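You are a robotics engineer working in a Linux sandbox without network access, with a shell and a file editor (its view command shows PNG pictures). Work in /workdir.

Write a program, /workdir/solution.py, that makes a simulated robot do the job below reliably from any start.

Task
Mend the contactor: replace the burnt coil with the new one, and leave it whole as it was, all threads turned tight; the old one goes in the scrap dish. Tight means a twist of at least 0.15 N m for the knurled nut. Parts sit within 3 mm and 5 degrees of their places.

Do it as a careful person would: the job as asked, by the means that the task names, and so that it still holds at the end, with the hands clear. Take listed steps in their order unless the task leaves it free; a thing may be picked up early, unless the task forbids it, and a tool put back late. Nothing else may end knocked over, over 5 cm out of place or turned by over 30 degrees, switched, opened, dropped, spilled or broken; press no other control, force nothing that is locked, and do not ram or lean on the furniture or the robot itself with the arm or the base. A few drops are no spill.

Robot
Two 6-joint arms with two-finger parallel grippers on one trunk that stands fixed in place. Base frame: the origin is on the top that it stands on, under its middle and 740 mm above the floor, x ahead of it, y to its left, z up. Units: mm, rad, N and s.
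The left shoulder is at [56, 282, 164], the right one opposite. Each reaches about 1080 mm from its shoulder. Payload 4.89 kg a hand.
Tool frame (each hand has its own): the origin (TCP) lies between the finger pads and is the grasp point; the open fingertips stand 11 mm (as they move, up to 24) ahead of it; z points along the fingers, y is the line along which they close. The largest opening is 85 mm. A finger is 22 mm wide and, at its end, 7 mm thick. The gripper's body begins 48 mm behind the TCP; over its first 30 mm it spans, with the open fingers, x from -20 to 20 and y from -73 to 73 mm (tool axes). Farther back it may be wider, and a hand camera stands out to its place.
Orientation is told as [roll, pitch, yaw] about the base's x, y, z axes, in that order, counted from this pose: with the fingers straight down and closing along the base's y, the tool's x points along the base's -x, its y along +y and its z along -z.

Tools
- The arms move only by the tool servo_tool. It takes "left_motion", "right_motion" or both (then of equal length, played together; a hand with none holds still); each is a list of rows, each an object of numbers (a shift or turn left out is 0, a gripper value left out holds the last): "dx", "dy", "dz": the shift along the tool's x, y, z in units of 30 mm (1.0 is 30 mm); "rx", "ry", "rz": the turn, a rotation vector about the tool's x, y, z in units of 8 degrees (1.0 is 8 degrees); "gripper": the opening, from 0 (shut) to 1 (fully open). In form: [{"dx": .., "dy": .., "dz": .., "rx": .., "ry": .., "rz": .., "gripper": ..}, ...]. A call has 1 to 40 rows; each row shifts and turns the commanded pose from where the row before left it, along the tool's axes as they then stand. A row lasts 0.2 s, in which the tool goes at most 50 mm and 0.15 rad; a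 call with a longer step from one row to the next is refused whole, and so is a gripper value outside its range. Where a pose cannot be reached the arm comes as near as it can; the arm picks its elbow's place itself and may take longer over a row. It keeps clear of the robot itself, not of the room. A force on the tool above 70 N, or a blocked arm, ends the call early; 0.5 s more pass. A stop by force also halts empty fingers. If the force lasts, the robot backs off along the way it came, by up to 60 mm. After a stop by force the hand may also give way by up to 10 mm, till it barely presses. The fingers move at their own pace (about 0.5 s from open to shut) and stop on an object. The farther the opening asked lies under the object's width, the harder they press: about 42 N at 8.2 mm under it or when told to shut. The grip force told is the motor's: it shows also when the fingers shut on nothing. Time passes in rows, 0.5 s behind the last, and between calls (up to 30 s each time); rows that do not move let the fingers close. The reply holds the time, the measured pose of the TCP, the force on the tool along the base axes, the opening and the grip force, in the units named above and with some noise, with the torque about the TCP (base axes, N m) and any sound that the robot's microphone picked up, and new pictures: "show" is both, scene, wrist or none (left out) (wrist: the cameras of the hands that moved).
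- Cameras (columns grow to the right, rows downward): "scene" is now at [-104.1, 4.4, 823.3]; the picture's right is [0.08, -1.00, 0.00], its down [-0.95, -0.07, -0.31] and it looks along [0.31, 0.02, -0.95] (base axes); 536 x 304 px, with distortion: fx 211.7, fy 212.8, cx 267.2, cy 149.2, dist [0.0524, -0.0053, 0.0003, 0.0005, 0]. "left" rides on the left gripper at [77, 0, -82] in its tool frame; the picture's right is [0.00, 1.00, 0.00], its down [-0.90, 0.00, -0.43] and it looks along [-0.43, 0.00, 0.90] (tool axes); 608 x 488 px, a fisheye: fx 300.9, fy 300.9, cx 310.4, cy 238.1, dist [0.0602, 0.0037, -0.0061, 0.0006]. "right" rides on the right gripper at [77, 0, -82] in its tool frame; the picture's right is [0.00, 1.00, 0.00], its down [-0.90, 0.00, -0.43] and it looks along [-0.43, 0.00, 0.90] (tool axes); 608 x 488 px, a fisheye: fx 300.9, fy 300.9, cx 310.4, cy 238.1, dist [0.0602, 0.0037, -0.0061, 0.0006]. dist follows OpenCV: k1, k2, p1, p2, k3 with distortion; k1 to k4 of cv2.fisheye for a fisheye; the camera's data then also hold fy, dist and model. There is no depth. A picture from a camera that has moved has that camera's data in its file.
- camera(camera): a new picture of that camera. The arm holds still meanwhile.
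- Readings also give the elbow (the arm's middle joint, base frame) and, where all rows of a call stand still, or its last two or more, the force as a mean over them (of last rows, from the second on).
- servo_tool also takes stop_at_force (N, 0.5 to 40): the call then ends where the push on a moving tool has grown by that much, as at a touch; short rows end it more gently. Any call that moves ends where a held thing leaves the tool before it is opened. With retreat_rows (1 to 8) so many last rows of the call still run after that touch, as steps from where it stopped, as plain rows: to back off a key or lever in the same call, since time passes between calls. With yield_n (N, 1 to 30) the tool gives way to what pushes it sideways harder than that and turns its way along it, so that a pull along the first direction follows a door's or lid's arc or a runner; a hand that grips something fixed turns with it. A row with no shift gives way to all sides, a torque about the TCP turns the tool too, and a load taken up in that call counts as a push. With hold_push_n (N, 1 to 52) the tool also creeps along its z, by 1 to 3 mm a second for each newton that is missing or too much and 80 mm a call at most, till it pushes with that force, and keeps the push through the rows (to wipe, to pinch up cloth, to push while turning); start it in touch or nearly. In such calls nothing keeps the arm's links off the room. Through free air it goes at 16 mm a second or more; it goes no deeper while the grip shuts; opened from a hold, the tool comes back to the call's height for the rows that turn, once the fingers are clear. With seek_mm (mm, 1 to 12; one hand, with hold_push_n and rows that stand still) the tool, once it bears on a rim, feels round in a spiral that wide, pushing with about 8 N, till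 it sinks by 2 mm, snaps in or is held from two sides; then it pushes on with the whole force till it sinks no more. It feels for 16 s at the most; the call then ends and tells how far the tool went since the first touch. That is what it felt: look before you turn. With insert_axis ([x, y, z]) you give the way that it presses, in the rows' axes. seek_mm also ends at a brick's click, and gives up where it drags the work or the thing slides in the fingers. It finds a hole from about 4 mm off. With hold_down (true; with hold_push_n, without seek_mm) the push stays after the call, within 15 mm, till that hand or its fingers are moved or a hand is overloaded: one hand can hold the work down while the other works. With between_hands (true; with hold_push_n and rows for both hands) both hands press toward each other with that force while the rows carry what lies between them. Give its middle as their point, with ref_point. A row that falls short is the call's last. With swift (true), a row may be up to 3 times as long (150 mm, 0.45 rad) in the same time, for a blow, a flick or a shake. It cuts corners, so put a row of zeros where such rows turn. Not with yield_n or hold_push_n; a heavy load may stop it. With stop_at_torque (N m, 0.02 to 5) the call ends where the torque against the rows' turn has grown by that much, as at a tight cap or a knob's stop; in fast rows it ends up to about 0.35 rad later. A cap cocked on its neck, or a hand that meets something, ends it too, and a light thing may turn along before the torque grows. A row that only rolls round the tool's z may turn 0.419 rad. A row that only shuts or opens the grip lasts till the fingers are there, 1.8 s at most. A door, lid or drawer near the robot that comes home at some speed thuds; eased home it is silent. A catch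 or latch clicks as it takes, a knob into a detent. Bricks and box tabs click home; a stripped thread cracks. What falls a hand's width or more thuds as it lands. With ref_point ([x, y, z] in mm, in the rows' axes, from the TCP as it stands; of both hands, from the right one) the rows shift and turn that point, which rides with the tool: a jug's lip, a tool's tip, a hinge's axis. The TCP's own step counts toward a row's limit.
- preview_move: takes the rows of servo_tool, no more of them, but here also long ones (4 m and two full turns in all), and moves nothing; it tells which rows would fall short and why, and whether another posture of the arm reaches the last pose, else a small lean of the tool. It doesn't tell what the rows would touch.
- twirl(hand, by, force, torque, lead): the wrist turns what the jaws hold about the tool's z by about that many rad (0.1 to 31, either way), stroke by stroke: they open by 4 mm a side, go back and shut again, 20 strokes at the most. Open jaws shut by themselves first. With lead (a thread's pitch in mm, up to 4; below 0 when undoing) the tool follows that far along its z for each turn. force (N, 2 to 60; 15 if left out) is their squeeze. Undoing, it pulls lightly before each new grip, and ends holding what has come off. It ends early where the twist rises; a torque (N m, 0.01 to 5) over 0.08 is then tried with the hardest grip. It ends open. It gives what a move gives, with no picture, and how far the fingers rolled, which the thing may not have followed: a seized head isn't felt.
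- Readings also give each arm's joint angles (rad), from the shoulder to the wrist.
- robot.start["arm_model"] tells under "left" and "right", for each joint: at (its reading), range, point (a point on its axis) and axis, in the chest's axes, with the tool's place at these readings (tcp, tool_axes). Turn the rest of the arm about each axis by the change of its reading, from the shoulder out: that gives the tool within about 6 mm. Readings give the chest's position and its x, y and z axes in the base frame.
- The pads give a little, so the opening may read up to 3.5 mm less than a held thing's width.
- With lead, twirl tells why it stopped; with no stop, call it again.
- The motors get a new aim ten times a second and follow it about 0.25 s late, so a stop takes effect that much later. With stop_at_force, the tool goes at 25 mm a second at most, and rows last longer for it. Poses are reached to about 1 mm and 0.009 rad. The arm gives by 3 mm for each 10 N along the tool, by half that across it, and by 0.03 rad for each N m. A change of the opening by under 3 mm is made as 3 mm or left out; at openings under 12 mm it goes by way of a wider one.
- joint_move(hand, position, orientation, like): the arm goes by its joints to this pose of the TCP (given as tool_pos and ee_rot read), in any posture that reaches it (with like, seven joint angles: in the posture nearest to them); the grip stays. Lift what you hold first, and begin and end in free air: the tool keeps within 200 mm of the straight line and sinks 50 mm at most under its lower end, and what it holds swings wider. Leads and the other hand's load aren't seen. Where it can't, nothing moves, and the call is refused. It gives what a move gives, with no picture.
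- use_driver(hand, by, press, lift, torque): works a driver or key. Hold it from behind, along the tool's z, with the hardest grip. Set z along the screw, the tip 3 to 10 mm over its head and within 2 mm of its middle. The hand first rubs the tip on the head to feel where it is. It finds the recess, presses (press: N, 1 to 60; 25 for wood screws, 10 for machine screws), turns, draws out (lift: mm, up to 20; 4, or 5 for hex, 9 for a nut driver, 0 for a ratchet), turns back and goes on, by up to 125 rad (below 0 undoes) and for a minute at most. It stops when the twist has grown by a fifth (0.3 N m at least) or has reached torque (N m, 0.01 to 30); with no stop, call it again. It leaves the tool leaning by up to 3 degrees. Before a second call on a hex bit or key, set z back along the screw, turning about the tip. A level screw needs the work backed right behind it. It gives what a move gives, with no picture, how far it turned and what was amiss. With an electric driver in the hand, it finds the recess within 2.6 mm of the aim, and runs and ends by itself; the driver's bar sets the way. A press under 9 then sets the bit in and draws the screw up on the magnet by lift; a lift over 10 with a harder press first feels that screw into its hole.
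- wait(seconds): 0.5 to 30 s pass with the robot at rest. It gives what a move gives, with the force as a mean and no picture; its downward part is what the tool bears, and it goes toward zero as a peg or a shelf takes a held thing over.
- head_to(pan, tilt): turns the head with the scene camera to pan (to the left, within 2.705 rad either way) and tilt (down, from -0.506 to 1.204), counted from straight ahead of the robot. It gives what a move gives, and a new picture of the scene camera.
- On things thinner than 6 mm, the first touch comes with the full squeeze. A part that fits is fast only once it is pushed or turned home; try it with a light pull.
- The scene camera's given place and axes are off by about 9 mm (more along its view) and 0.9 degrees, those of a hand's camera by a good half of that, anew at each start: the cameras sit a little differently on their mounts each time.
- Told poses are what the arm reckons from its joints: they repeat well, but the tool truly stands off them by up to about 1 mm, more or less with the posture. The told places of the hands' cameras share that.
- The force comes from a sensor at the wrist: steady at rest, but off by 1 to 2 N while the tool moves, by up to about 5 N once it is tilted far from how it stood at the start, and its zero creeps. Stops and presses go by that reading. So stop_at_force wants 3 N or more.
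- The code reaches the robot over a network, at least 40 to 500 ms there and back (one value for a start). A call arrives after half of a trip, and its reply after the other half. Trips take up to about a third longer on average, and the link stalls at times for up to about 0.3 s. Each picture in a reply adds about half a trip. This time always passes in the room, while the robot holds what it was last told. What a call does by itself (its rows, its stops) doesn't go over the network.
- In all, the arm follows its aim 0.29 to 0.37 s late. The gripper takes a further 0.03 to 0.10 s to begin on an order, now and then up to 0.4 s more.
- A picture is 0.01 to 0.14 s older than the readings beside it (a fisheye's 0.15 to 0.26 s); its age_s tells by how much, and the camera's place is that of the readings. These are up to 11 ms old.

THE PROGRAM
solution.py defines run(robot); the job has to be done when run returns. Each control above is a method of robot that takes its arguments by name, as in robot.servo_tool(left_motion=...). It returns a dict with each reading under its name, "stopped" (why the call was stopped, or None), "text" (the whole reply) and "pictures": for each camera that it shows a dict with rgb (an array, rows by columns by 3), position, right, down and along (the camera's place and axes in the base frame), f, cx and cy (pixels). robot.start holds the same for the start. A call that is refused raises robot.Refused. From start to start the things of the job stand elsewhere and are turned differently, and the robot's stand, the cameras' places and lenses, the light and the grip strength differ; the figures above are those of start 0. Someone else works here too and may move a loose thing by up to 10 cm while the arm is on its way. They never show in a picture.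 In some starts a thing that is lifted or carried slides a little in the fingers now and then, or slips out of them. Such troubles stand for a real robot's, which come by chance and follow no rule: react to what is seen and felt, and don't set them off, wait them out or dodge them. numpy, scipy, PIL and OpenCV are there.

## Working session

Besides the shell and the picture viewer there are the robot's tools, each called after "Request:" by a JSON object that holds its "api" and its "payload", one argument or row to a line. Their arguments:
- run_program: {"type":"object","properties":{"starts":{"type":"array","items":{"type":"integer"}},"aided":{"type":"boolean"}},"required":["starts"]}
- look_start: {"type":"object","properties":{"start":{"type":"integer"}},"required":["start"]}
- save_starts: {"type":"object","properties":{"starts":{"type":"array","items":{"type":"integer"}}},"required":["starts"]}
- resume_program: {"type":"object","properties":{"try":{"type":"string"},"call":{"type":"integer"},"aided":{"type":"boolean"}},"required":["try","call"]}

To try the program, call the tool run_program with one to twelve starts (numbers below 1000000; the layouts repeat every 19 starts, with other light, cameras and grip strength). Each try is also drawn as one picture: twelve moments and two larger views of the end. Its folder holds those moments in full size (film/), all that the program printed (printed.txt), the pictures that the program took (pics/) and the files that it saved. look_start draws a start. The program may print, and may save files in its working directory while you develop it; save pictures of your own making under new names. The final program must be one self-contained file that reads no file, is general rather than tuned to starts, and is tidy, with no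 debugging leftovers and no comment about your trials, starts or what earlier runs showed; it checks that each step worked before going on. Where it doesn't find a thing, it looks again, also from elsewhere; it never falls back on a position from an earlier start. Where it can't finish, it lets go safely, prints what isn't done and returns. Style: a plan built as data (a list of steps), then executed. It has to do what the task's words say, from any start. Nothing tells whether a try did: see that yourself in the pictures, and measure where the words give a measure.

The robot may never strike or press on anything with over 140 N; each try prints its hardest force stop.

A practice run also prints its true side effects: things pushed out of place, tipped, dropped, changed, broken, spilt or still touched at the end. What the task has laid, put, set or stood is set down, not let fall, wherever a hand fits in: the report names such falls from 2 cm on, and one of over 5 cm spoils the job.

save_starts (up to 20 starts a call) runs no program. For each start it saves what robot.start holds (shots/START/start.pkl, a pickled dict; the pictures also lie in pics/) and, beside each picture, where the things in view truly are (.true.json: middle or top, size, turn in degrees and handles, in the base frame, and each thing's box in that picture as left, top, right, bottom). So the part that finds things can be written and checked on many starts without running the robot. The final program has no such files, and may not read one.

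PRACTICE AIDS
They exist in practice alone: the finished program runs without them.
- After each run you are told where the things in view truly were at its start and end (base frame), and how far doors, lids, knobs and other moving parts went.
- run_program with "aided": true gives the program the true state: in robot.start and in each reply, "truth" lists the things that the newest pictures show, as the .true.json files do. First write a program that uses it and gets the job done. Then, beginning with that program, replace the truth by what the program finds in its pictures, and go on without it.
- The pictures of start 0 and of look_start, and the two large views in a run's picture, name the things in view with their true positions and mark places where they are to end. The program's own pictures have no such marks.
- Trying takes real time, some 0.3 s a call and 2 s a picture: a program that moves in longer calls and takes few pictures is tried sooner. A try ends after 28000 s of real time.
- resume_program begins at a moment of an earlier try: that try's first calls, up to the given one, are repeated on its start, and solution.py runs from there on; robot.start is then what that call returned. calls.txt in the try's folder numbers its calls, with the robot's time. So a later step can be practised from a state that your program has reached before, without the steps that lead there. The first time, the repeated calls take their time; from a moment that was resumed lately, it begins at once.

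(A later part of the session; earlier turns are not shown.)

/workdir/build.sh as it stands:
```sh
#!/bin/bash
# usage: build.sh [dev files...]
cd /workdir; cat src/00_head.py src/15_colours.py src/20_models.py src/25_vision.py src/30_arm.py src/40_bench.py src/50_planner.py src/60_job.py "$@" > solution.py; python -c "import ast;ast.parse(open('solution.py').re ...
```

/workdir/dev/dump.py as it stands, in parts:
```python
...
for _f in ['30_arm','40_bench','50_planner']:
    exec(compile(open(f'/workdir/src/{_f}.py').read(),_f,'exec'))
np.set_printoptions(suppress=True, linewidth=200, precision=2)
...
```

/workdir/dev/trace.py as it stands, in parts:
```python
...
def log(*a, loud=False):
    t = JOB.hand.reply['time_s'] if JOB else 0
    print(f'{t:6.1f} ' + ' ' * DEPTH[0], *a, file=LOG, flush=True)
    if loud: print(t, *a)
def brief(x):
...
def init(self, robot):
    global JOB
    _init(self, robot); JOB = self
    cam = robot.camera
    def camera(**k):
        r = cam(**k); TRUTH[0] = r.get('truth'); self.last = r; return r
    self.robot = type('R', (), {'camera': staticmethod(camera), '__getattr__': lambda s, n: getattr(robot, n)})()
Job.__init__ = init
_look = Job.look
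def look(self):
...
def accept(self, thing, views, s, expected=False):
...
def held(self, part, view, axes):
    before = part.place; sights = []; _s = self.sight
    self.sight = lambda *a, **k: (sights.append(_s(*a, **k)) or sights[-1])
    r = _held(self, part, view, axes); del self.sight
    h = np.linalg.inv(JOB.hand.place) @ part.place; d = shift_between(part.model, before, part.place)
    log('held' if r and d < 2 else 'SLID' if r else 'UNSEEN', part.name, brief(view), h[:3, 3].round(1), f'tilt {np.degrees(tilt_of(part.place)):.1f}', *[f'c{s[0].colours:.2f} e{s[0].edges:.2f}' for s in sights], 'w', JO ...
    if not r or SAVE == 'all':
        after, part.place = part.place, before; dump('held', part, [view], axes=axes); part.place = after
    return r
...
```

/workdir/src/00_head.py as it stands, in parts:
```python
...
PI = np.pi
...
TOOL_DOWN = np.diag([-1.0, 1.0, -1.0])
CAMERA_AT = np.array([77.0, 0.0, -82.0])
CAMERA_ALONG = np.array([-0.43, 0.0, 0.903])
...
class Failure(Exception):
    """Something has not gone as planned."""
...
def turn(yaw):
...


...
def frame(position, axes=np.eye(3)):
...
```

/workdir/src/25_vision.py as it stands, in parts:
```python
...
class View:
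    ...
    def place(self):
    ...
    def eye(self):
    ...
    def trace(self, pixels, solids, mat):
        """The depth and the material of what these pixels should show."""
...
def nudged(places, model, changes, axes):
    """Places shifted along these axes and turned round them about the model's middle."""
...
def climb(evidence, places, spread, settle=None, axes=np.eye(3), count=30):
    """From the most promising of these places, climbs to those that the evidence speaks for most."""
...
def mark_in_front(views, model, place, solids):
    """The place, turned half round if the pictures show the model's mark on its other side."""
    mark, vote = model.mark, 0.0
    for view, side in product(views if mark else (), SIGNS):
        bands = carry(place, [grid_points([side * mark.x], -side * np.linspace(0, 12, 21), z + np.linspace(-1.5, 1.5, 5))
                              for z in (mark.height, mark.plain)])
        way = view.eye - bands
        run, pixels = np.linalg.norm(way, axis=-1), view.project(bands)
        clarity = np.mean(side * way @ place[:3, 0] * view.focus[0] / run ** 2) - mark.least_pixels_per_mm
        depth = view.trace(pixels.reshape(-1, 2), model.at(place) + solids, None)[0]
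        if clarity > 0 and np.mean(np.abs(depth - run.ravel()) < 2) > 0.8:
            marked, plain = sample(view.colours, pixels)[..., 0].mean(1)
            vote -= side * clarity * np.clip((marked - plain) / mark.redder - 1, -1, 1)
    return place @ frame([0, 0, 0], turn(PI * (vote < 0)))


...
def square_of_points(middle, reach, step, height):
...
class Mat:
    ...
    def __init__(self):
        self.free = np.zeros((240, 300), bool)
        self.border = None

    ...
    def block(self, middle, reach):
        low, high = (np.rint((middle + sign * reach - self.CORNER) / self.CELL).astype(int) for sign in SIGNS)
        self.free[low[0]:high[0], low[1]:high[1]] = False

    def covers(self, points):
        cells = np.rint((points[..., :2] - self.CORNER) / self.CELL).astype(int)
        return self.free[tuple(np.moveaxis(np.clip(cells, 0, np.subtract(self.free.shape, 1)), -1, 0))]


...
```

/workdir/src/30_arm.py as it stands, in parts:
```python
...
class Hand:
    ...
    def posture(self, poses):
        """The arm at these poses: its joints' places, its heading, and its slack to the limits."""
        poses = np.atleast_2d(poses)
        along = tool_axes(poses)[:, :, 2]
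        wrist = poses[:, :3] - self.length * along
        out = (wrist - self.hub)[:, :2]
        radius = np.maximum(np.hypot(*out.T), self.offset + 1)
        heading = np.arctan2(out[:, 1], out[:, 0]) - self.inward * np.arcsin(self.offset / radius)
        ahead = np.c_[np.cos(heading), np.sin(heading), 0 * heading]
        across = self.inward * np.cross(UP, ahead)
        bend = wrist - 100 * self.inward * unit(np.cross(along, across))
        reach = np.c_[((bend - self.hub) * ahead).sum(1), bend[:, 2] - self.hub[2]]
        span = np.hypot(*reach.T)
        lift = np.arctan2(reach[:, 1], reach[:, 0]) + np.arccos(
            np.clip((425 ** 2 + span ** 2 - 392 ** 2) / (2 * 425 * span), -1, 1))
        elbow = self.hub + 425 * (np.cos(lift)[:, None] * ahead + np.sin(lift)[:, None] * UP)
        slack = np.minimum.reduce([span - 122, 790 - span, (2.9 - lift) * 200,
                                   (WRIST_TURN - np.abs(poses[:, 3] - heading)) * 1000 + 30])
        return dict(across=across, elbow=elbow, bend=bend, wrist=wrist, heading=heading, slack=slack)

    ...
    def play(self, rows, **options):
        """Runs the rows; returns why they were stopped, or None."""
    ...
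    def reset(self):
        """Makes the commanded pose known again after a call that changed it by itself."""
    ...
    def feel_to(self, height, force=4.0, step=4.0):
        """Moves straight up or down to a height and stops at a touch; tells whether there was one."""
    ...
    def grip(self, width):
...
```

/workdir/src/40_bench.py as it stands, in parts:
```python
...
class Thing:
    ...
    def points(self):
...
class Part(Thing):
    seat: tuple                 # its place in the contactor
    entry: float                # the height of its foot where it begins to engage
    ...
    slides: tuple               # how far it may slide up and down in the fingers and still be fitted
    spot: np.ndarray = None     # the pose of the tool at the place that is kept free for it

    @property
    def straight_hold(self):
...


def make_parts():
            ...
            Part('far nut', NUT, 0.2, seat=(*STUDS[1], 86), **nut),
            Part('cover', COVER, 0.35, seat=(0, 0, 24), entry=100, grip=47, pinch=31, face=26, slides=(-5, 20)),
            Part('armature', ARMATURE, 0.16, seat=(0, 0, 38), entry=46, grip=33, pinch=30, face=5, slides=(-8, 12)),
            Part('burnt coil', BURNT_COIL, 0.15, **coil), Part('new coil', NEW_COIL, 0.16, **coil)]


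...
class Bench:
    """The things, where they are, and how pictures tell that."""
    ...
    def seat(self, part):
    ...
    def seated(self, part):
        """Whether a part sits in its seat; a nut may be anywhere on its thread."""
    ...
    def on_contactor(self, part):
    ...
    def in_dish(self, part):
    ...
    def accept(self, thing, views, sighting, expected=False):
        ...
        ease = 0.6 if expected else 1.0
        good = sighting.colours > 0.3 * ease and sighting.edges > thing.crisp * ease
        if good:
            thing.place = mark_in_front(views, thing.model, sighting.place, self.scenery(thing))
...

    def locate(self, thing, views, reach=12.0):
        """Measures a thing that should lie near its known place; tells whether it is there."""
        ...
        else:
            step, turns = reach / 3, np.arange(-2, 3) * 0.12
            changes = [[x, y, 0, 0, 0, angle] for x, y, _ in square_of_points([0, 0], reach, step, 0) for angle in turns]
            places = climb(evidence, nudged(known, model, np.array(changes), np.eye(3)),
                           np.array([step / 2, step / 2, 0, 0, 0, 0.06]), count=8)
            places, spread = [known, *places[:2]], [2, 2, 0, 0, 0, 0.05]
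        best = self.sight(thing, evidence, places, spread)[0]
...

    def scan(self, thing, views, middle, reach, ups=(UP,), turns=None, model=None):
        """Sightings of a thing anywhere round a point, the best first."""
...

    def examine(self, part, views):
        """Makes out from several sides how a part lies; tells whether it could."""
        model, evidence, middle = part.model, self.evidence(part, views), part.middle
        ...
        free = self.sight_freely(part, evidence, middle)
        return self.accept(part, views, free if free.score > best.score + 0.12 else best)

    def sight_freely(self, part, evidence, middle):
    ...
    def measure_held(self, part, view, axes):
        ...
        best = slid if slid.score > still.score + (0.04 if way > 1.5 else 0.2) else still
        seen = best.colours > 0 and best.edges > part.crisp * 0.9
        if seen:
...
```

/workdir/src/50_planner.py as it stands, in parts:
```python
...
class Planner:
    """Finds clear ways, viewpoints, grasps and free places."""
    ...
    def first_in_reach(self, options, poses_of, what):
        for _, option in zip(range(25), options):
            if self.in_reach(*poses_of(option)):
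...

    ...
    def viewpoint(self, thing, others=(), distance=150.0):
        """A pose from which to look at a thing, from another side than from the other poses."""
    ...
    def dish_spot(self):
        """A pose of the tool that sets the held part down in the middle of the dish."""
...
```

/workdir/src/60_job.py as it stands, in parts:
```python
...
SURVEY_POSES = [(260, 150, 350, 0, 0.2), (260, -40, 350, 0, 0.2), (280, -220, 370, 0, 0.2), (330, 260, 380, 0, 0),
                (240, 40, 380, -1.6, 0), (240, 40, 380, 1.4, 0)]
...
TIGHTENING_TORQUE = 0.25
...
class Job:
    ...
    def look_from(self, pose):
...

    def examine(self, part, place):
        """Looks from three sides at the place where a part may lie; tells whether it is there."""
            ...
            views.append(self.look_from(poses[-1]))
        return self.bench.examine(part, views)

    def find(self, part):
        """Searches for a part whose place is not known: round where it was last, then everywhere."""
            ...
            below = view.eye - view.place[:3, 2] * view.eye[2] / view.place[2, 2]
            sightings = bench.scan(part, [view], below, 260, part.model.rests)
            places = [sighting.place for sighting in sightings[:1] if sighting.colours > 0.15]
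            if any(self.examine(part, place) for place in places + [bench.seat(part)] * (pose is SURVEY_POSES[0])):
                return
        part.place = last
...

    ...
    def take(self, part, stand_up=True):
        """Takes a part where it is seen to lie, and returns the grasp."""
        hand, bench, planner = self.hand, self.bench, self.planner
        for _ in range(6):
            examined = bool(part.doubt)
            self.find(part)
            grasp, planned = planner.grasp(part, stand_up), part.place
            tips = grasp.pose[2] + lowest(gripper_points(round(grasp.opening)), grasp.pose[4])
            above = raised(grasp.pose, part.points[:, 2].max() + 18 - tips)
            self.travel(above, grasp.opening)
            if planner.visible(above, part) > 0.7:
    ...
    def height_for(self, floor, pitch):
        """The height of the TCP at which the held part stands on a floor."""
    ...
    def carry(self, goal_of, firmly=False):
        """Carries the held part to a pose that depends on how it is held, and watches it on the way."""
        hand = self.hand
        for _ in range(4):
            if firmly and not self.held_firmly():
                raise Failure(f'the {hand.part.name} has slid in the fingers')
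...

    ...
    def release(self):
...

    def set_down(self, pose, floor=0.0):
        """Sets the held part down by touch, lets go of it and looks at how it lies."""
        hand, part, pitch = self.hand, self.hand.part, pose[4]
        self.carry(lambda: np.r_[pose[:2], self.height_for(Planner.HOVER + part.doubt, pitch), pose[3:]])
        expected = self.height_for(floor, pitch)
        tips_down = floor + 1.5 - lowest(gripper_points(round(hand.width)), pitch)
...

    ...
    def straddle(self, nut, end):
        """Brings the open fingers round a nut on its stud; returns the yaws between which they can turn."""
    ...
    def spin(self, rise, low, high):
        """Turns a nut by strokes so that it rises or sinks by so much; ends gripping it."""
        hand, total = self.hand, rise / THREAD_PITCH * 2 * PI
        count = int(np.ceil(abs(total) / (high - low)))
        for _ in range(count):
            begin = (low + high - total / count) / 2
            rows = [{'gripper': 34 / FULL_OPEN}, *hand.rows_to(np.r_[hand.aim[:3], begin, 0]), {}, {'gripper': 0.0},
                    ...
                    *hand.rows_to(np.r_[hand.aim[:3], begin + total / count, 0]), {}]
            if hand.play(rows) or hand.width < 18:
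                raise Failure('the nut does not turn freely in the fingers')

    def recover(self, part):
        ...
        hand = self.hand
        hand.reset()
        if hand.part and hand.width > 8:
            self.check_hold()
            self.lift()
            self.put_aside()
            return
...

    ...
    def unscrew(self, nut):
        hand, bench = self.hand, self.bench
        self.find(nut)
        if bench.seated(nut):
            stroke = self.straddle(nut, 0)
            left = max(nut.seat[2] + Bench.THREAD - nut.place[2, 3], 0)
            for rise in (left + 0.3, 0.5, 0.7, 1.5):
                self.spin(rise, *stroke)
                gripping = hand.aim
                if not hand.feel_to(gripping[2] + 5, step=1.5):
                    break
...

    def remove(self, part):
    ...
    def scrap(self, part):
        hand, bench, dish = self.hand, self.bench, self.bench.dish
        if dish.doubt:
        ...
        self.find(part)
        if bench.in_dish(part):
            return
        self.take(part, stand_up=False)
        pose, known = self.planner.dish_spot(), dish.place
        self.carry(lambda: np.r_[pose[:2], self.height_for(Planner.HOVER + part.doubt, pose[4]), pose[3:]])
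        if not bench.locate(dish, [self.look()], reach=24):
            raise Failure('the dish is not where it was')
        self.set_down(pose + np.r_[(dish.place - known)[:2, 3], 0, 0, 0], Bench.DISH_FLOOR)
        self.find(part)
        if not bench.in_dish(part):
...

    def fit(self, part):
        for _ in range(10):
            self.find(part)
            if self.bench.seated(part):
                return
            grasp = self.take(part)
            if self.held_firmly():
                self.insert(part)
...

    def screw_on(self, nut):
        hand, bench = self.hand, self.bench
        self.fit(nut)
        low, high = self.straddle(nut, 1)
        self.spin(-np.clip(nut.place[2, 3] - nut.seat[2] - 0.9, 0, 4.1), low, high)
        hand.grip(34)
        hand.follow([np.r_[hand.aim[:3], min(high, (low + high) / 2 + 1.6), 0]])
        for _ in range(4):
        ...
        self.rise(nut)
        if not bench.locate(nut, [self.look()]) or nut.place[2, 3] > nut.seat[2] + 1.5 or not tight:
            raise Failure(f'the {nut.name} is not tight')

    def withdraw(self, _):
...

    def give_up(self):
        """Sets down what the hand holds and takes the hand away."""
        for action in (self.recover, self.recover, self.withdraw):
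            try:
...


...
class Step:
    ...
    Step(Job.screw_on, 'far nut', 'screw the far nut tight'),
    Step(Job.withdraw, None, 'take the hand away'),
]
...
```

```bash
cd /workdir && cat > dev/sub.py <<'E'
def sub(f,a,b):
    f='/workdir/src/'+{'h':'00_head','m':'20_models','v':'25_vision','a':'30_arm','b':'40_bench','p':'50_planner','j':'60_job'}[f]+'.py' if len(f)==1 else f
    s=open(f).read(); assert s.count(a)==1,(f,a,s.count(a)); open(f,'w').write(s.replace(a,b))
E
python - <<'E'
exec(open('dev/sub.py').read())
sub('a',"[span - 122, 790 - span,","[(span - 152) * 3, 790 - span,")
sub('p',"zip(range(25), options)","zip(range(80), options)")
# thresholds
sub('b',"""        good = sighting.colours > 0.3 * ease and sighting.edges > thing.crisp * ease
""","""        good = (sighting.colours > 0.3 * ease and sighting.edges > thing.crisp * ease
                or sighting.colours > -0.1 and sighting.edges > max(thing.crisp * 1.8, 0.28))
""")
sub('b',"seen = best.colours > 0 and","seen = best.colours > -0.15 and")
# orientation continuity
sub('b','''    def examine(self, part, views):
        """Makes out from several sides how a part lies; tells whether it could."""''','''    def examine(self, part, views, last):
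        """Makes out from several sides how a part lies, turned least from its last place; tells whether it could."""''')
sub('b',"""        return self.accept(part, views, free if free.score > best.score + 0.12 else best)
""","""        best = free if free.score > best.score + 0.12 else best
        if (best.place * last)[:3, :2].sum() < 0:
            best.place = best.place @ HALF_ROUND
        return self.accept(part, views, best)
""")
sub('v',"return place @ frame([0, 0, 0], turn(PI * (vote < 0)))","return place @ HALF_ROUND if vote < 0 else place")
sub('h',"CAMERA_AT =","HALF_ROUND = np.diag([-1.0, -1.0, 1.0, 1.0])\nCAMERA_AT =")
sub('j',"def examine(self, part, place):","def examine(self, part, place, last):")
sub('j',"return self.bench.examine(part, views)","return self.bench.examine(part, views, last)")
sub('j',"below, 260, part.model.rests)","below, 260, np.eye(3))")
sub('j',"""            if any(self.examine(part, place) for place in places + [bench.seat(part)] * (pose is SURVEY_POSES[0])):
""","""            if pose is SURVEY_POSES[0]:
                places.append(bench.seat(part))
            if any(self.examine(part, place, last) for place in places):
""")
# mat block
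sub('v',"""        self.free = np.zeros((240, 300), bool)
""","""        self.free, self.blocked = np.zeros((2, 240, 300), bool)
""")
sub('v',"self.free[low[0]:high[0], low[1]:high[1]] = False","self.blocked[low[0]:high[0], low[1]:high[1]] = True")
sub('v',"""        cells = np.rint((points[..., :2] - self.CORNER) / self.CELL).astype(int)
        return self.free[tuple(np.moveaxis(np.clip(cells, 0, np.subtract(self.free.shape, 1)), -1, 0))]""",
"""        cells = np.rint((points[..., :2] - self.CORNER) / self.CELL).astype(int)
        cells = np.clip(cells, 0, np.subtract(self.free.shape, 1))
        return (self.free & ~self.blocked)[cells[..., 0], cells[..., 1]]""")
# mishap
sub('b',"""    spot: np.ndarray = None ""","""    covers: str = None          # the loose part that it hides once it is fitted
    mishap: bool = False        # whether something went wrong when it was last held
    spot: np.ndarray = None """)
sub('b',"slides=(-5, 20)),","slides=(-5, 20),\n                 covers='armature'),")
sub('b',"slides=(-8, 12)),","slides=(-8, 12),\n                 covers='new coil'),")
sub('j',"""        hand.reset()
        if hand.part and hand.width > 8:
""","""        hand.reset()
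        if hand.part:
            hand.part.mishap = True
        if hand.part and hand.width > 8:
""")
sub('j',"""        if bench.in_dish(part):
            return
        self.take(part, stand_up=False)
        pose, known = self.planner.dish_spot(), dish.place
        self.carry(lambda: np.r_[pose[:2], self.height_for(Planner.HOVER + part.doubt, pose[4]), pose[3:]])
        if not bench.locate(dish, [self.look()], reach=24):
            raise Failure('the dish is not where it was')
        self.set_down(pose + np.r_[(dish.place - known)[:2, 3], 0, 0, 0], Bench.DISH_FLOOR)
""","""        if bench.in_dish(part) and not part.mishap:
            return
        part.mishap = False
        self.take(part, stand_up=False)
        self.hover(self.planner.dish_spot())
        if not bench.relocate(dish, [self.look()]):
            raise Failure('the dish is not where it was')
        self.set_down(self.planner.dish_spot(), Bench.DISH_FLOOR)
""")
sub('j',"hand, bench, dish = self.hand, self.bench, self.bench.dish","bench, dish = self.bench, self.bench.dish")
sub('j','''    def set_down(self, pose, floor=0.0):
''','''    def hover(self, pose):
        """Carries the held part to just above the place where this pose sets it down."""
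        part = self.hand.part
        self.carry(lambda: np.r_[pose[:2], self.height_for(Planner.HOVER + part.doubt, pose[4]), pose[3:]])

    def set_down(self, pose, floor=0.0):
''')
sub('j',"""        self.carry(lambda: np.r_[pose[:2], self.height_for(Planner.HOVER + part.doubt, pitch), pose[3:]])
""","""        self.hover(pose)
""")
sub('b',"""    def locate(self, thing, views, reach=12.0):""","""    def locate(self, thing, views):""")
sub('b',"""            step, turns = reach / 3, np.arange(-2, 3) * 0.12
            changes = [[x, y, 0, 0, 0, angle] for x, y, _ in square_of_points([0, 0], reach, step, 0) for angle in turns]
            places = climb(evidence, nudged(known, model, np.array(changes), np.eye(3)),
                           np.array([step / 2, step / 2, 0, 0, 0, 0.06]), count=8)
""","""            changes = [[*point, 0, 0, 0.12 * step] for point in square_of_points([0, 0], 12, 4, 0) for step in range(-2, 3)]
            places = climb(evidence, nudged(known, model, np.array(changes), np.eye(3)),
                           np.array([2, 2, 0, 0, 0, 0.06]), count=8)
""")
sub('b','''    def examine(self, part, views, last):''','''    def relocate(self, thing, views):
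        """Measures an upright thing that may have been moved; tells whether it is seen."""
        best = self.scan(thing, views, thing.middle, 120)[0]
        return self.accept(thing, views, best, np.linalg.norm((best.place - thing.place)[:2, 3]) < 4)

    def examine(self, part, views, last):''')
sub('j',"""    def fit(self, part):
        for _ in range(10):
            self.find(part)
            if self.bench.seated(part):
                return
            grasp = self.take(part)
""","""    def check_scrap(self, part):
        view = self.look_from(self.planner.viewpoint(part))
        self.bench.relocate(self.bench.dish, [view])
        self.bench.locate(part, [view])
        self.scrap(part)

    def fit(self, part):
        \"\"\"Puts a part in its seat; after a mishap it first makes sure of the part beneath.\"\"\"
        if part.mishap:
            self.remove(part)
            if part.covers:
                self.bench.parts[part.covers].doubt = np.inf
                self.fit(self.bench.parts[part.covers])
            part.mishap = False
        for _ in range(10):
            self.find(part)
            if self.bench.seated(part):
                return
            grasp = self.take(part)
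""")
sub('j',"""            self.find(part)
            if not self.bench.on_contactor(part):
                return
""","""            self.find(part)
            if not self.bench.on_contactor(part):
                part.mishap = False
                return
""")
sub('j',"""                self.fit(self.bench.parts[part.covers])
            part.mishap = False
""","""                self.fit(self.bench.parts[part.covers])
""")
sub('j',"""        self.fit(nut)
        low, high = self.straddle(nut, 1)
        self.spin(-np.clip(nut.place[2, 3] - nut.seat[2] - 0.9, 0, 4.1), low, high)
        hand.grip(34)
""","""        self.find(nut)
        loose = not bench.seated(nut)
        self.fit(nut)
        low, high = self.straddle(nut, 1)
        if loose:
            self.spin(-np.clip(nut.place[2, 3] - nut.seat[2] - 0.9, 0, Bench.THREAD - 0.9), low, high)
        hand.grip(34)
""")
sub('j',"""        for _ in range(4):
            hand.reply = self.robot.twirl""","""        for _ in range(6):
            hand.reply = self.robot.twirl""")
sub('j',"""        if not bench.locate(nut, [self.look()]) or nut.place[2, 3] > nut.seat[2] + 1.5 or not tight:
            raise Failure(f'the {nut.name} is not tight')
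""","""        if not bench.locate(nut, [self.look()]) or not tight:
            raise Failure(f'the {nut.name} is not tight')
        if nut.place[2, 3] > nut.seat[2] + 1.5:
            self.unscrew(nut)
            raise Failure(f'the {nut.name} jams before it is down')
""")
sub('j',"""            if hand.play(rows) or hand.width < 18:""","""            if hand.play(rows, **limit) or hand.width < 18:""")
sub('j',"""        count = int(np.ceil(abs(total) / (high - low)))
""","""        count = int(np.ceil(abs(total) / (high - low)))
        limit = {'stop_at_torque': TIGHTENING_TORQUE} if rise < 0 else {}
""")
sub('j','''    def give_up(self):
        """Sets down what the hand holds and takes the hand away."""
        for action in (self.recover, self.recover, self.withdraw):''','''    def let_go(self, _):
        """Lowers what the hand still holds till it touches, wherever that is, and opens the fingers."""
        hand = self.hand
        if hand.part:
            hand.reset()
            hand.feel_to(self.height_for(0, hand.aim[4]))
            self.release()

    def give_up(self):
        """Sets down what the hand holds and takes the hand away."""
        for action in (self.recover, self.let_go, self.withdraw):''')
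sub('j',"""    Step(Job.withdraw, None""","""    Step(Job.check_scrap, 'burnt coil', 'check that the burnt coil lies in the dish'),
    Step(Job.withdraw, None""")
sub('dev/trace.py',"""    self.robot = type('R', (), {'camera': staticmethod(camera), '__getattr__': lambda s, n: getattr(robot, n)})()
""","""    def twirl(**k):
        r = robot.twirl(**k); log('twirl', r['stopped'], '|', r['text'][:230].replace('\\n', ' ')); return r
    def servo_tool(**k):
        r = robot.servo_tool(**k)
        for key in r:
            if 'sound' in key and r[key]: log('SOUND', r[key])
        return r
    self.robot = self.hand.robot = type('R', (), {'camera': staticmethod(camera), 'twirl': staticmethod(twirl), 'servo_tool': staticmethod(servo_tool), '__getattr__': lambda s, n: getattr(robot, n)})()
""")
sub('dev/trace.py',"loud=not r or d >= 2)","loud=not r or d >= 6)")
sub('dev/trace.py',"    if loud: print(t, *a)","    if loud: print(t, ' '.join(map(str, a))[:130 if 'Traceback' not in str(a[0]) else 3000])")
E
./build.sh dev/trace.py
```

```text
1994 solution.py
```

Request:
{"api": "run_program", "payload": {
  "starts": [1,2,13,14,15,16,17,18,19,20,21,22],
  "aided": true
}}

```text
start 1: the program ran to its end; ended at 762 s after 360 calls; force stops 0; side effects: none; picture: runs/020_start1/film.png
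truly, at the start (base frame, mm): new coil middle [104.0, 15.0, 14.0], turned 96.0 degrees; contactor cover middle [260.0, -10.0, 55.0], turned -90.0 degrees; knurled nut middle [229.0, 9.0, 95.0], turned -90.0 degrees; knurled nut middle [291.0, -29.0, 95.0], turned -90.0 degrees; con scrap top [265.0, -249.0, 4.0], turned 116.0 degrees; contactor leaflet middle [498.0, -3.0, 133.0], turned -81.0 degrees; scrap dish middle [265.0, -249.0, 14.0], turned 116.0 degrees
truly, at the end (base frame, mm): contactor cover middle [260.0, -10.0, 55.0], turned -90.0 degrees; knurled nut middle [229.0, 9.0, 95.0], turned 152.0 degrees; knurled nut middle [291.0, -29.0, 95.0], turned -169.0 degrees; burnt coil middle [266.0, -249.0, 18.0], turned 120.0 degrees; con scrap top [265.0, -249.0, 4.0], turned 116.0 degrees; scrap dish middle [265.0, -249.0, 14.0], turned 116.0 degrees; contactor leaflet middle [498.0, -3.0, 133.0], turned -81.0 degrees
The contactor is mended.
762.0 end cpu 53 views 83 mount [-0.08  0.48  0.23  0.01 -0.    0.  ]

start 2: the program ran to its end; ended at 732 s after 368 calls; force stops 0; side effects: none; picture: runs/020_start2/film.png
truly, at the start (base frame, mm): new coil middle [66.0, 117.0, 14.0], turned -18.0 degrees; contactor cover middle [160.0, 40.0, 55.0], turned -90.0 degrees; knurled nut middle [129.0, 59.0, 95.0], turned -90.0 degrees; knurled nut middle [191.0, 21.0, 95.0], turned -90.0 degrees; con scrap top [105.0, -154.0, 4.0], turned -46.0 degrees; contactor leaflet middle [373.0, 161.0, 133.0], turned -99.0 degrees
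truly, at the end (base frame, mm): contactor cover middle [161.0, 40.0, 55.0], turned -90.0 degrees; knurled nut middle [129.0, 59.0, 95.0], turned 121.0 degrees; knurled nut middle [191.0, 21.0, 95.0], turned -52.0 degrees; burnt coil middle [105.0, -155.0, 18.0], turned -90.0 degrees; con scrap top [105.0, -154.0, 4.0], turned -46.0 degrees; scrap dish middle [105.0, -154.0, 14.0], turned -46.0 degrees; contactor leaflet middle [373.0, 161.0, 133.0], turned -99.0 degrees
417.6 REJECT cover [v60] S(P([166.4 180.4  -0. ] yaw 6 tilt 0) c0.11 e0.06) False P([159.4 199.6  -0. ] yaw 0 tilt 0) err [-15.6  52.6  
The contactor is mended.
732.3 end cpu 71 views 85 mount [ -4.22   2.56 -14.55   0.01   0.     0.  ]

start 13: the program ran to its end; ended at 769 s after 346 calls; force stops 0; side effects: none; picture: runs/020_start13/film.png
truly, at the start (base frame, mm): new coil middle [165.0, -71.0, 14.0], turned -59.0 degrees; contactor cover middle [260.0, 90.0, 55.0], turned -90.0 degrees; knurled nut middle [229.0, 109.0, 95.0], turned -90.0 degrees; knurled nut middle [291.0, 71.0, 95.0], turned -90.0 degrees; con scrap top [304.0, -123.0, 4.0], turned 15.0 degrees; contactor leaflet middle [547.0, 142.0, 133.0], turned -88.0 degrees; scrap dish middle [304.0, -123.0, 14.0], turned 15.0 degrees
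truly, at the end (base frame, mm): contactor cover middle [260.0, 90.0, 55.0], turned -90.0 degrees; knurled nut middle [229.0, 109.0, 95.0], turned 150.0 degrees; knurled nut middle [291.0, 71.0, 95.0], turned 136.0 degrees; burnt coil middle [302.0, -122.0, 18.0], turned -120.0 degrees; con scrap top [304.0, -123.0, 4.0], turned 15.0 degrees; scrap dish middle [304.0, -123.0, 14.0], turned 15.0 degrees; contactor leaflet middle [547.0, 142.0, 133.0], turned -88.0 degrees
The contactor is mended.
768.6 end cpu 50 views 80 mount [ 1.04 -2.36 -3.71 -0.    0.    0.  ]

start 14: the program ran to its end; ended at 702 s after 351 calls; force stops 0; side effects: none; picture: runs/020_start14/film.png
truly, at the start (base frame, mm): new coil middle [130.0, 24.0, 14.0], turned 46.0 degrees; contactor cover middle [310.0, 140.0, 55.0], turned -90.0 degrees; knurled nut middle [279.0, 159.0, 95.0], turned -90.0 degrees; knurled nut middle [341.0, 121.0, 95.0], turned -90.0 degrees; con scrap top [371.0, -70.0, 4.0], turned -135.0 degrees; contactor leaflet middle [593.0, 164.0, 133.0], turned -86.0 degrees; scrap dish middle [371.0, -70.0, 14.0], turned -135.0 degrees
truly, at the end (base frame, mm): contactor cover middle [310.0, 140.0, 55.0], turned -90.0 degrees; knurled nut middle [279.0, 159.0, 95.0], turned -38.0 degrees; knurled nut middle [341.0, 121.0, 95.0], turned 33.0 degrees; burnt coil middle [371.0, -70.0, 18.0], turned -91.0 degrees; con scrap top [371.0, -70.0, 4.0], turned -135.0 degrees; scrap dish middle [371.0, -70.0, 14.0], turned -135.0 degrees; contactor leaflet middle [593.0, 164.0, 133.0], turned -86.0 degrees
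The contactor is mended.
701.5 end cpu 52 views 82 mount [ 0.99  3.35 -3.32 -0.    0.   -0.01]

start 15: the program ran to its end; ended at 888 s after 444 calls; force stops 0; side effects: none; picture: runs/020_start15/film.png
truly, at the start (base frame, mm): new coil middle [4.0, 91.0, 14.0], turned 45.0 degrees; contactor cover middle [160.0, 90.0, 55.0], turned -90.0 degrees; knurled nut middle [129.0, 109.0, 95.0], turned -90.0 degrees; knurled nut middle [191.0, 71.0, 95.0], turned -90.0 degrees; con scrap top [169.0, -136.0, 4.0], turned 6.0 degrees; contactor leaflet middle [418.0, 76.0, 133.0], turned -90.0 degrees; scrap dish middle [169.0, -136.0, 14.0], turned 6.0 degrees
truly, at the end (base frame, mm): contactor cover middle [161.0, 90.0, 55.0], turned -90.0 degrees; knurled nut middle [129.0, 109.0, 95.0], turned 44.0 degrees; knurled nut middle [191.0, 71.0, 95.0], turned 90.0 degrees; burnt coil middle [168.0, -136.0, 18.0], turned -120.0 degrees; con scrap top [169.0, -136.0, 4.0], turned 6.0 degrees; scrap dish middle [169.0, -136.0, 14.0], turned 6.0 degrees; contactor leaflet middle [418.0, 76.0, 133.0], turned -90.0 degrees
284.9 !! carry Failure stopped in row 6 (left hand): the held thing left the tool; the commanded pose is now the measured one [240.2 233
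519.7 !! lift Failure stopped in row 4 (left hand): the held thing left the tool; the commanded pose is now the measured one [-63.9 200.
521.6 !! recover Failure stopped in row 2 (left hand): the held thing left the tool; the commanded pose is now the measured one [-64.  2
The contactor is mended.
888.4 end cpu 144 views 95 mount [ 1.57  3.09 -4.43 -0.01 -0.    0.  ]

start 16: the program ran to its end; ended at 825 s after 412 calls; force stops 0; side effects: none; picture: runs/020_start16/film.png
truly, at the start (base frame, mm): new coil middle [197.0, 1.0, 14.0], turned 24.0 degrees; contactor cover middle [310.0, 140.0, 55.0], turned -90.0 degrees; knurled nut middle [279.0, 159.0, 95.0], turned -90.0 degrees; knurled nut middle [341.0, 121.0, 95.0], turned -90.0 degrees; con scrap top [326.0, -127.0, 4.0], turned 111.0 degrees; scrap dish middle [326.0, -127.0, 14.0], turned 111.0 degrees; contactor leaflet middle [547.0, 208.0, 133.0], turned -93.0 degrees
truly, at the end (base frame, mm): contactor cover middle [310.0, 140.0, 55.0], turned -90.0 degrees; knurled nut middle [279.0, 159.0, 95.0], turned -123.0 degrees; knurled nut middle [341.0, 121.0, 95.0], turned 35.0 degrees; burnt coil middle [327.0, -128.0, 18.0], turned -90.0 degrees; con scrap top [326.0, -127.0, 4.0], turned 111.0 degrees; scrap dish middle [326.0, -127.0, 14.0], turned 111.0 degrees; contactor leaflet middle [547.0, 208.0, 133.0], turned -93.0 degrees
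381.4 REJECT armature [v52] S(P([318.6 307.5   0. ] yaw 11 tilt 0) c-0.72 e0.00) False P([310.7 282.6   0. ] yaw 0 tilt 0) err [-22.3 -5
The contactor is mended.
824.5 end cpu 96 views 88 mount [-3.22 -1.88 -0.57 -0.    0.01  0.  ]

start 17: the program ran to its end; ended at 980 s after 462 calls; force stops 0; side effects: none; picture: runs/020_start17/film.png
truly, at the start (base frame, mm): new coil middle [165.0, 180.0, 14.0], turned 38.0 degrees; contactor cover middle [260.0, 90.0, 55.0], turned -90.0 degrees; knurled nut middle [229.0, 109.0, 95.0], turned -90.0 degrees; knurled nut middle [291.0, 71.0, 95.0], turned -90.0 degrees; con scrap top [176.0, -125.0, 4.0], turned 176.0 degrees; contactor leaflet middle [490.0, 1.0, 133.0], turned -95.0 degrees
truly, at the end (base frame, mm): contactor cover middle [261.0, 90.0, 55.0], turned -90.0 degrees; knurled nut middle [229.0, 109.0, 95.0], turned -26.0 degrees; knurled nut middle [291.0, 71.0, 95.0], turned 98.0 degrees; burnt coil middle [176.0, -126.0, 18.0], turned -60.0 degrees; con scrap top [176.0, -125.0, 4.0], turned 176.0 degrees; scrap dish middle [176.0, -125.0, 14.0], turned 176.0 degrees; contactor leaflet middle [490.0, 1.0, 133.0], turned -95.0 degrees
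314.2 !! lower Failure stopped in row 5 (left hand): the held thing left the tool; the commanded pose is now the measured one [116.2  73
421.5 !! carry Failure stopped in row 4 (left hand): the held thing left the tool; the commanded pose is now the measured one [164.7  17
480.7 !! carry Failure stopped in row 4 (left hand): the held thing left the tool; the commanded pose is now the measured one [151.   14
The contactor is mended.
980.1 end cpu 132 views 102 mount [ 1.64 -1.43  5.11 -0.01  0.   -0.01]

start 18: the program ran to its end; ended at 1024 s after 443 calls; force stops 0; side effects: none; picture: runs/020_start18/film.png
truly, at the start (base frame, mm): new coil middle [66.0, 158.0, 14.0], turned -40.0 degrees; contactor cover middle [210.0, 140.0, 55.0], turned -90.0 degrees; knurled nut middle [179.0, 159.0, 95.0], turned -90.0 degrees; knurled nut middle [241.0, 121.0, 95.0], turned -90.0 degrees; con scrap top [184.0, -65.0, 4.0], turned -64.0 degrees; contactor leaflet middle [497.0, 101.0, 133.0], turned -87.0 degrees; scrap dish middle [184.0, -65.0, 14.0], turned -64.0 degrees
truly, at the end (base frame, mm): contactor cover middle [210.0, 140.0, 55.0], turned -90.0 degrees; knurled nut middle [179.0, 159.0, 95.0], turned 45.0 degrees; knurled nut middle [241.0, 121.0, 95.0], turned 156.0 degrees; burnt coil middle [184.0, -66.0, 18.0], turned -90.0 degrees; con scrap top [184.0, -65.0, 4.0], turned -64.0 degrees; scrap dish middle [184.0, -65.0, 14.0], turned -64.0 degrees; contactor leaflet middle [497.0, 101.0, 133.0], turned -87.0 degrees
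162.0 UNSEEN near nut v14 [-1.3 -0.4 25.7] tilt 0.2 c0.56 e0.16 c0.56 e0.16 w 22.3 err [ 1.2 -0.8  0.2] true tilt 0 yaw 156.0
538.1 !! carry Failure stopped in row 5 (left hand): the held thing left the tool; the commanded pose is now the measured one [274.8 300
The contactor is mended.
1023.7 end cpu 121 views 97 mount [-6.61 -0.91  6.03  0.   -0.    0.  ]

start 19: the program ran to its end; ended at 816 s after 373 calls; force stops 0; side effects: none; picture: runs/020_start19/film.png
truly, at the start (base frame, mm): new coil middle [278.0, -18.0, 14.0], turned 99.0 degrees; contactor cover middle [160.0, 40.0, 55.0], turned -90.0 degrees; knurled nut middle [129.0, 59.0, 95.0], turned -90.0 degrees; knurled nut middle [191.0, 21.0, 95.0], turned -90.0 degrees; con scrap top [130.0, -149.0, 4.0], turned 156.0 degrees; contactor leaflet middle [434.0, 31.0, 133.0], turned -85.0 degrees
truly, at the end (base frame, mm): contactor cover middle [160.0, 39.0, 55.0], turned -90.0 degrees; knurled nut middle [129.0, 59.0, 95.0], turned -17.0 degrees; knurled nut middle [191.0, 21.0, 95.0], turned -81.0 degrees; burnt coil middle [129.0, -149.0, 18.0], turned -60.0 degrees; con scrap top [130.0, -149.0, 4.0], turned 156.0 degrees; scrap dish middle [130.0, -149.0, 14.0], turned 156.0 degrees; contactor leaflet middle [434.0, 31.0, 133.0], turned -85.0 degrees
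234.7 UNSEEN far nut v18 [ 0.   0.  26.5] tilt 0.2 c-0.18 e0.30 c-0.19 e0.33 w 23.7 err [ 0.  -0.2  0.1] true tilt 0 yaw 155.0
The contactor is mended.
815.9 end cpu 62 views 86 mount [ 1.42 -2.68  4.45 -0.01  0.    0.  ]

start 20: the program ran to its end; ended at 772 s after 346 calls; force stops 0; side effects: none; picture: runs/020_start20/film.png
truly, at the start (base frame, mm): new coil middle [104.0, 15.0, 14.0], turned 96.0 degrees; contactor cover middle [260.0, -10.0, 55.0], turned -90.0 degrees; knurled nut middle [229.0, 9.0, 95.0], turned -90.0 degrees; knurled nut middle [291.0, -29.0, 95.0], turned -90.0 degrees; con scrap top [265.0, -249.0, 4.0], turned 116.0 degrees; contactor leaflet middle [498.0, -3.0, 133.0], turned -81.0 degrees; scrap dish middle [265.0, -249.0, 14.0], turned 116.0 degrees
truly, at the end (base frame, mm): contactor cover middle [260.0, -10.0, 55.0], turned -90.0 degrees; knurled nut middle [229.0, 9.0, 95.0], turned -76.0 degrees; knurled nut middle [291.0, -29.0, 95.0], turned 134.0 degrees; burnt coil middle [266.0, -250.0, 18.0], turned 120.0 degrees; con scrap top [265.0, -249.0, 4.0], turned 116.0 degrees; scrap dish middle [265.0, -249.0, 14.0], turned 116.0 degrees; contactor leaflet middle [498.0, -3.0, 133.0], turned -81.0 degrees
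The contactor is mended.
771.7 end cpu 51 views 79 mount [-4.97  8.34  8.19 -0.    0.01  0.01]

start 21: the program ran to its end; ended at 1816 s after 893 calls; force stops 0; side effects: none; picture: runs/020_start21/film.png
truly, at the start (base frame, mm): new coil middle [66.0, 117.0, 14.0], turned -18.0 degrees; contactor cover middle [160.0, 40.0, 55.0], turned -90.0 degrees; knurled nut middle [129.0, 59.0, 95.0], turned -90.0 degrees; knurled nut middle [191.0, 21.0, 95.0], turned -90.0 degrees; con scrap top [105.0, -154.0, 4.0], turned -46.0 degrees; contactor leaflet middle [373.0, 161.0, 133.0], turned -99.0 degrees
truly, at the end (base frame, mm): contactor cover middle [160.0, 39.0, 55.0], turned -90.0 degrees; knurled nut middle [129.0, 59.0, 95.0], turned -75.0 degrees; knurled nut middle [191.0, 21.0, 95.0], turned -1.0 degrees; burnt coil middle [104.0, -154.0, 18.0], turned -90.0 degrees; con scrap top [105.0, -154.0, 4.0], turned -46.0 degrees; scrap dish middle [105.0, -154.0, 14.0], turned -46.0 degrees; contactor leaflet middle [373.0, 161.0, 133.0], turned -99.0 degrees
307.9 !! carry Failure stopped in row 7 (left hand): the held thing left the tool; the commanded pose is now the measured one [-32.7  15
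1033.3 !! carry Failure stopped in row 1 (left hand): the held thing left the tool; the commanded pose is now the measured one [-38.1  15
1208.8 !! carry Failure stopped in row 7 (left hand): the held thing left the tool; the commanded pose is now the measured one [-41.3 137
1310.8 !! carry Failure stopped in row 7 (left hand): the held thing left the tool; the commanded pose is now the measured one [ 76.8  13
The contactor is mended.
1815.7 end cpu 453 views 165 mount [ 3.26 -1.98 -5.35 -0.    0.    0.01]

start 22: the program ran to its end; ended at 907 s after 393 calls; force stops 0; side effects: none; picture: runs/020_start22/film.png
truly, at the start (base frame, mm): new coil middle [156.0, -18.0, 14.0], turned -32.0 degrees; contactor cover middle [260.0, 90.0, 55.0], turned -90.0 degrees; knurled nut middle [229.0, 109.0, 95.0], turned -90.0 degrees; knurled nut middle [291.0, 71.0, 95.0], turned -90.0 degrees; con scrap top [290.0, -67.0, 4.0], turned -119.0 degrees; contactor leaflet middle [533.0, 115.0, 133.0], turned -92.0 degrees; scrap dish middle [290.0, -67.0, 14.0], turned -119.0 degrees
truly, at the end (base frame, mm): contactor cover middle [260.0, 89.0, 55.0], turned -90.0 degrees; knurled nut middle [229.0, 109.0, 95.0], turned -129.0 degrees; knurled nut middle [291.0, 71.0, 95.0], turned 94.0 degrees; burnt coil middle [290.0, -68.0, 18.0], turned -91.0 degrees; con scrap top [290.0, -67.0, 4.0], turned -119.0 degrees; scrap dish middle [290.0, -67.0, 14.0], turned -119.0 degrees; contactor leaflet middle [533.0, 115.0, 133.0], turned -92.0 degrees
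291.9 !! carry Failure stopped in row 4 (left hand): the held thing left the tool; the commanded pose is now the measured one [260.4  25
The contactor is mended.
906.7 end cpu 84 views 87 mount [-3.11  1.62  2.01 -0.   -0.    0.  ]
```

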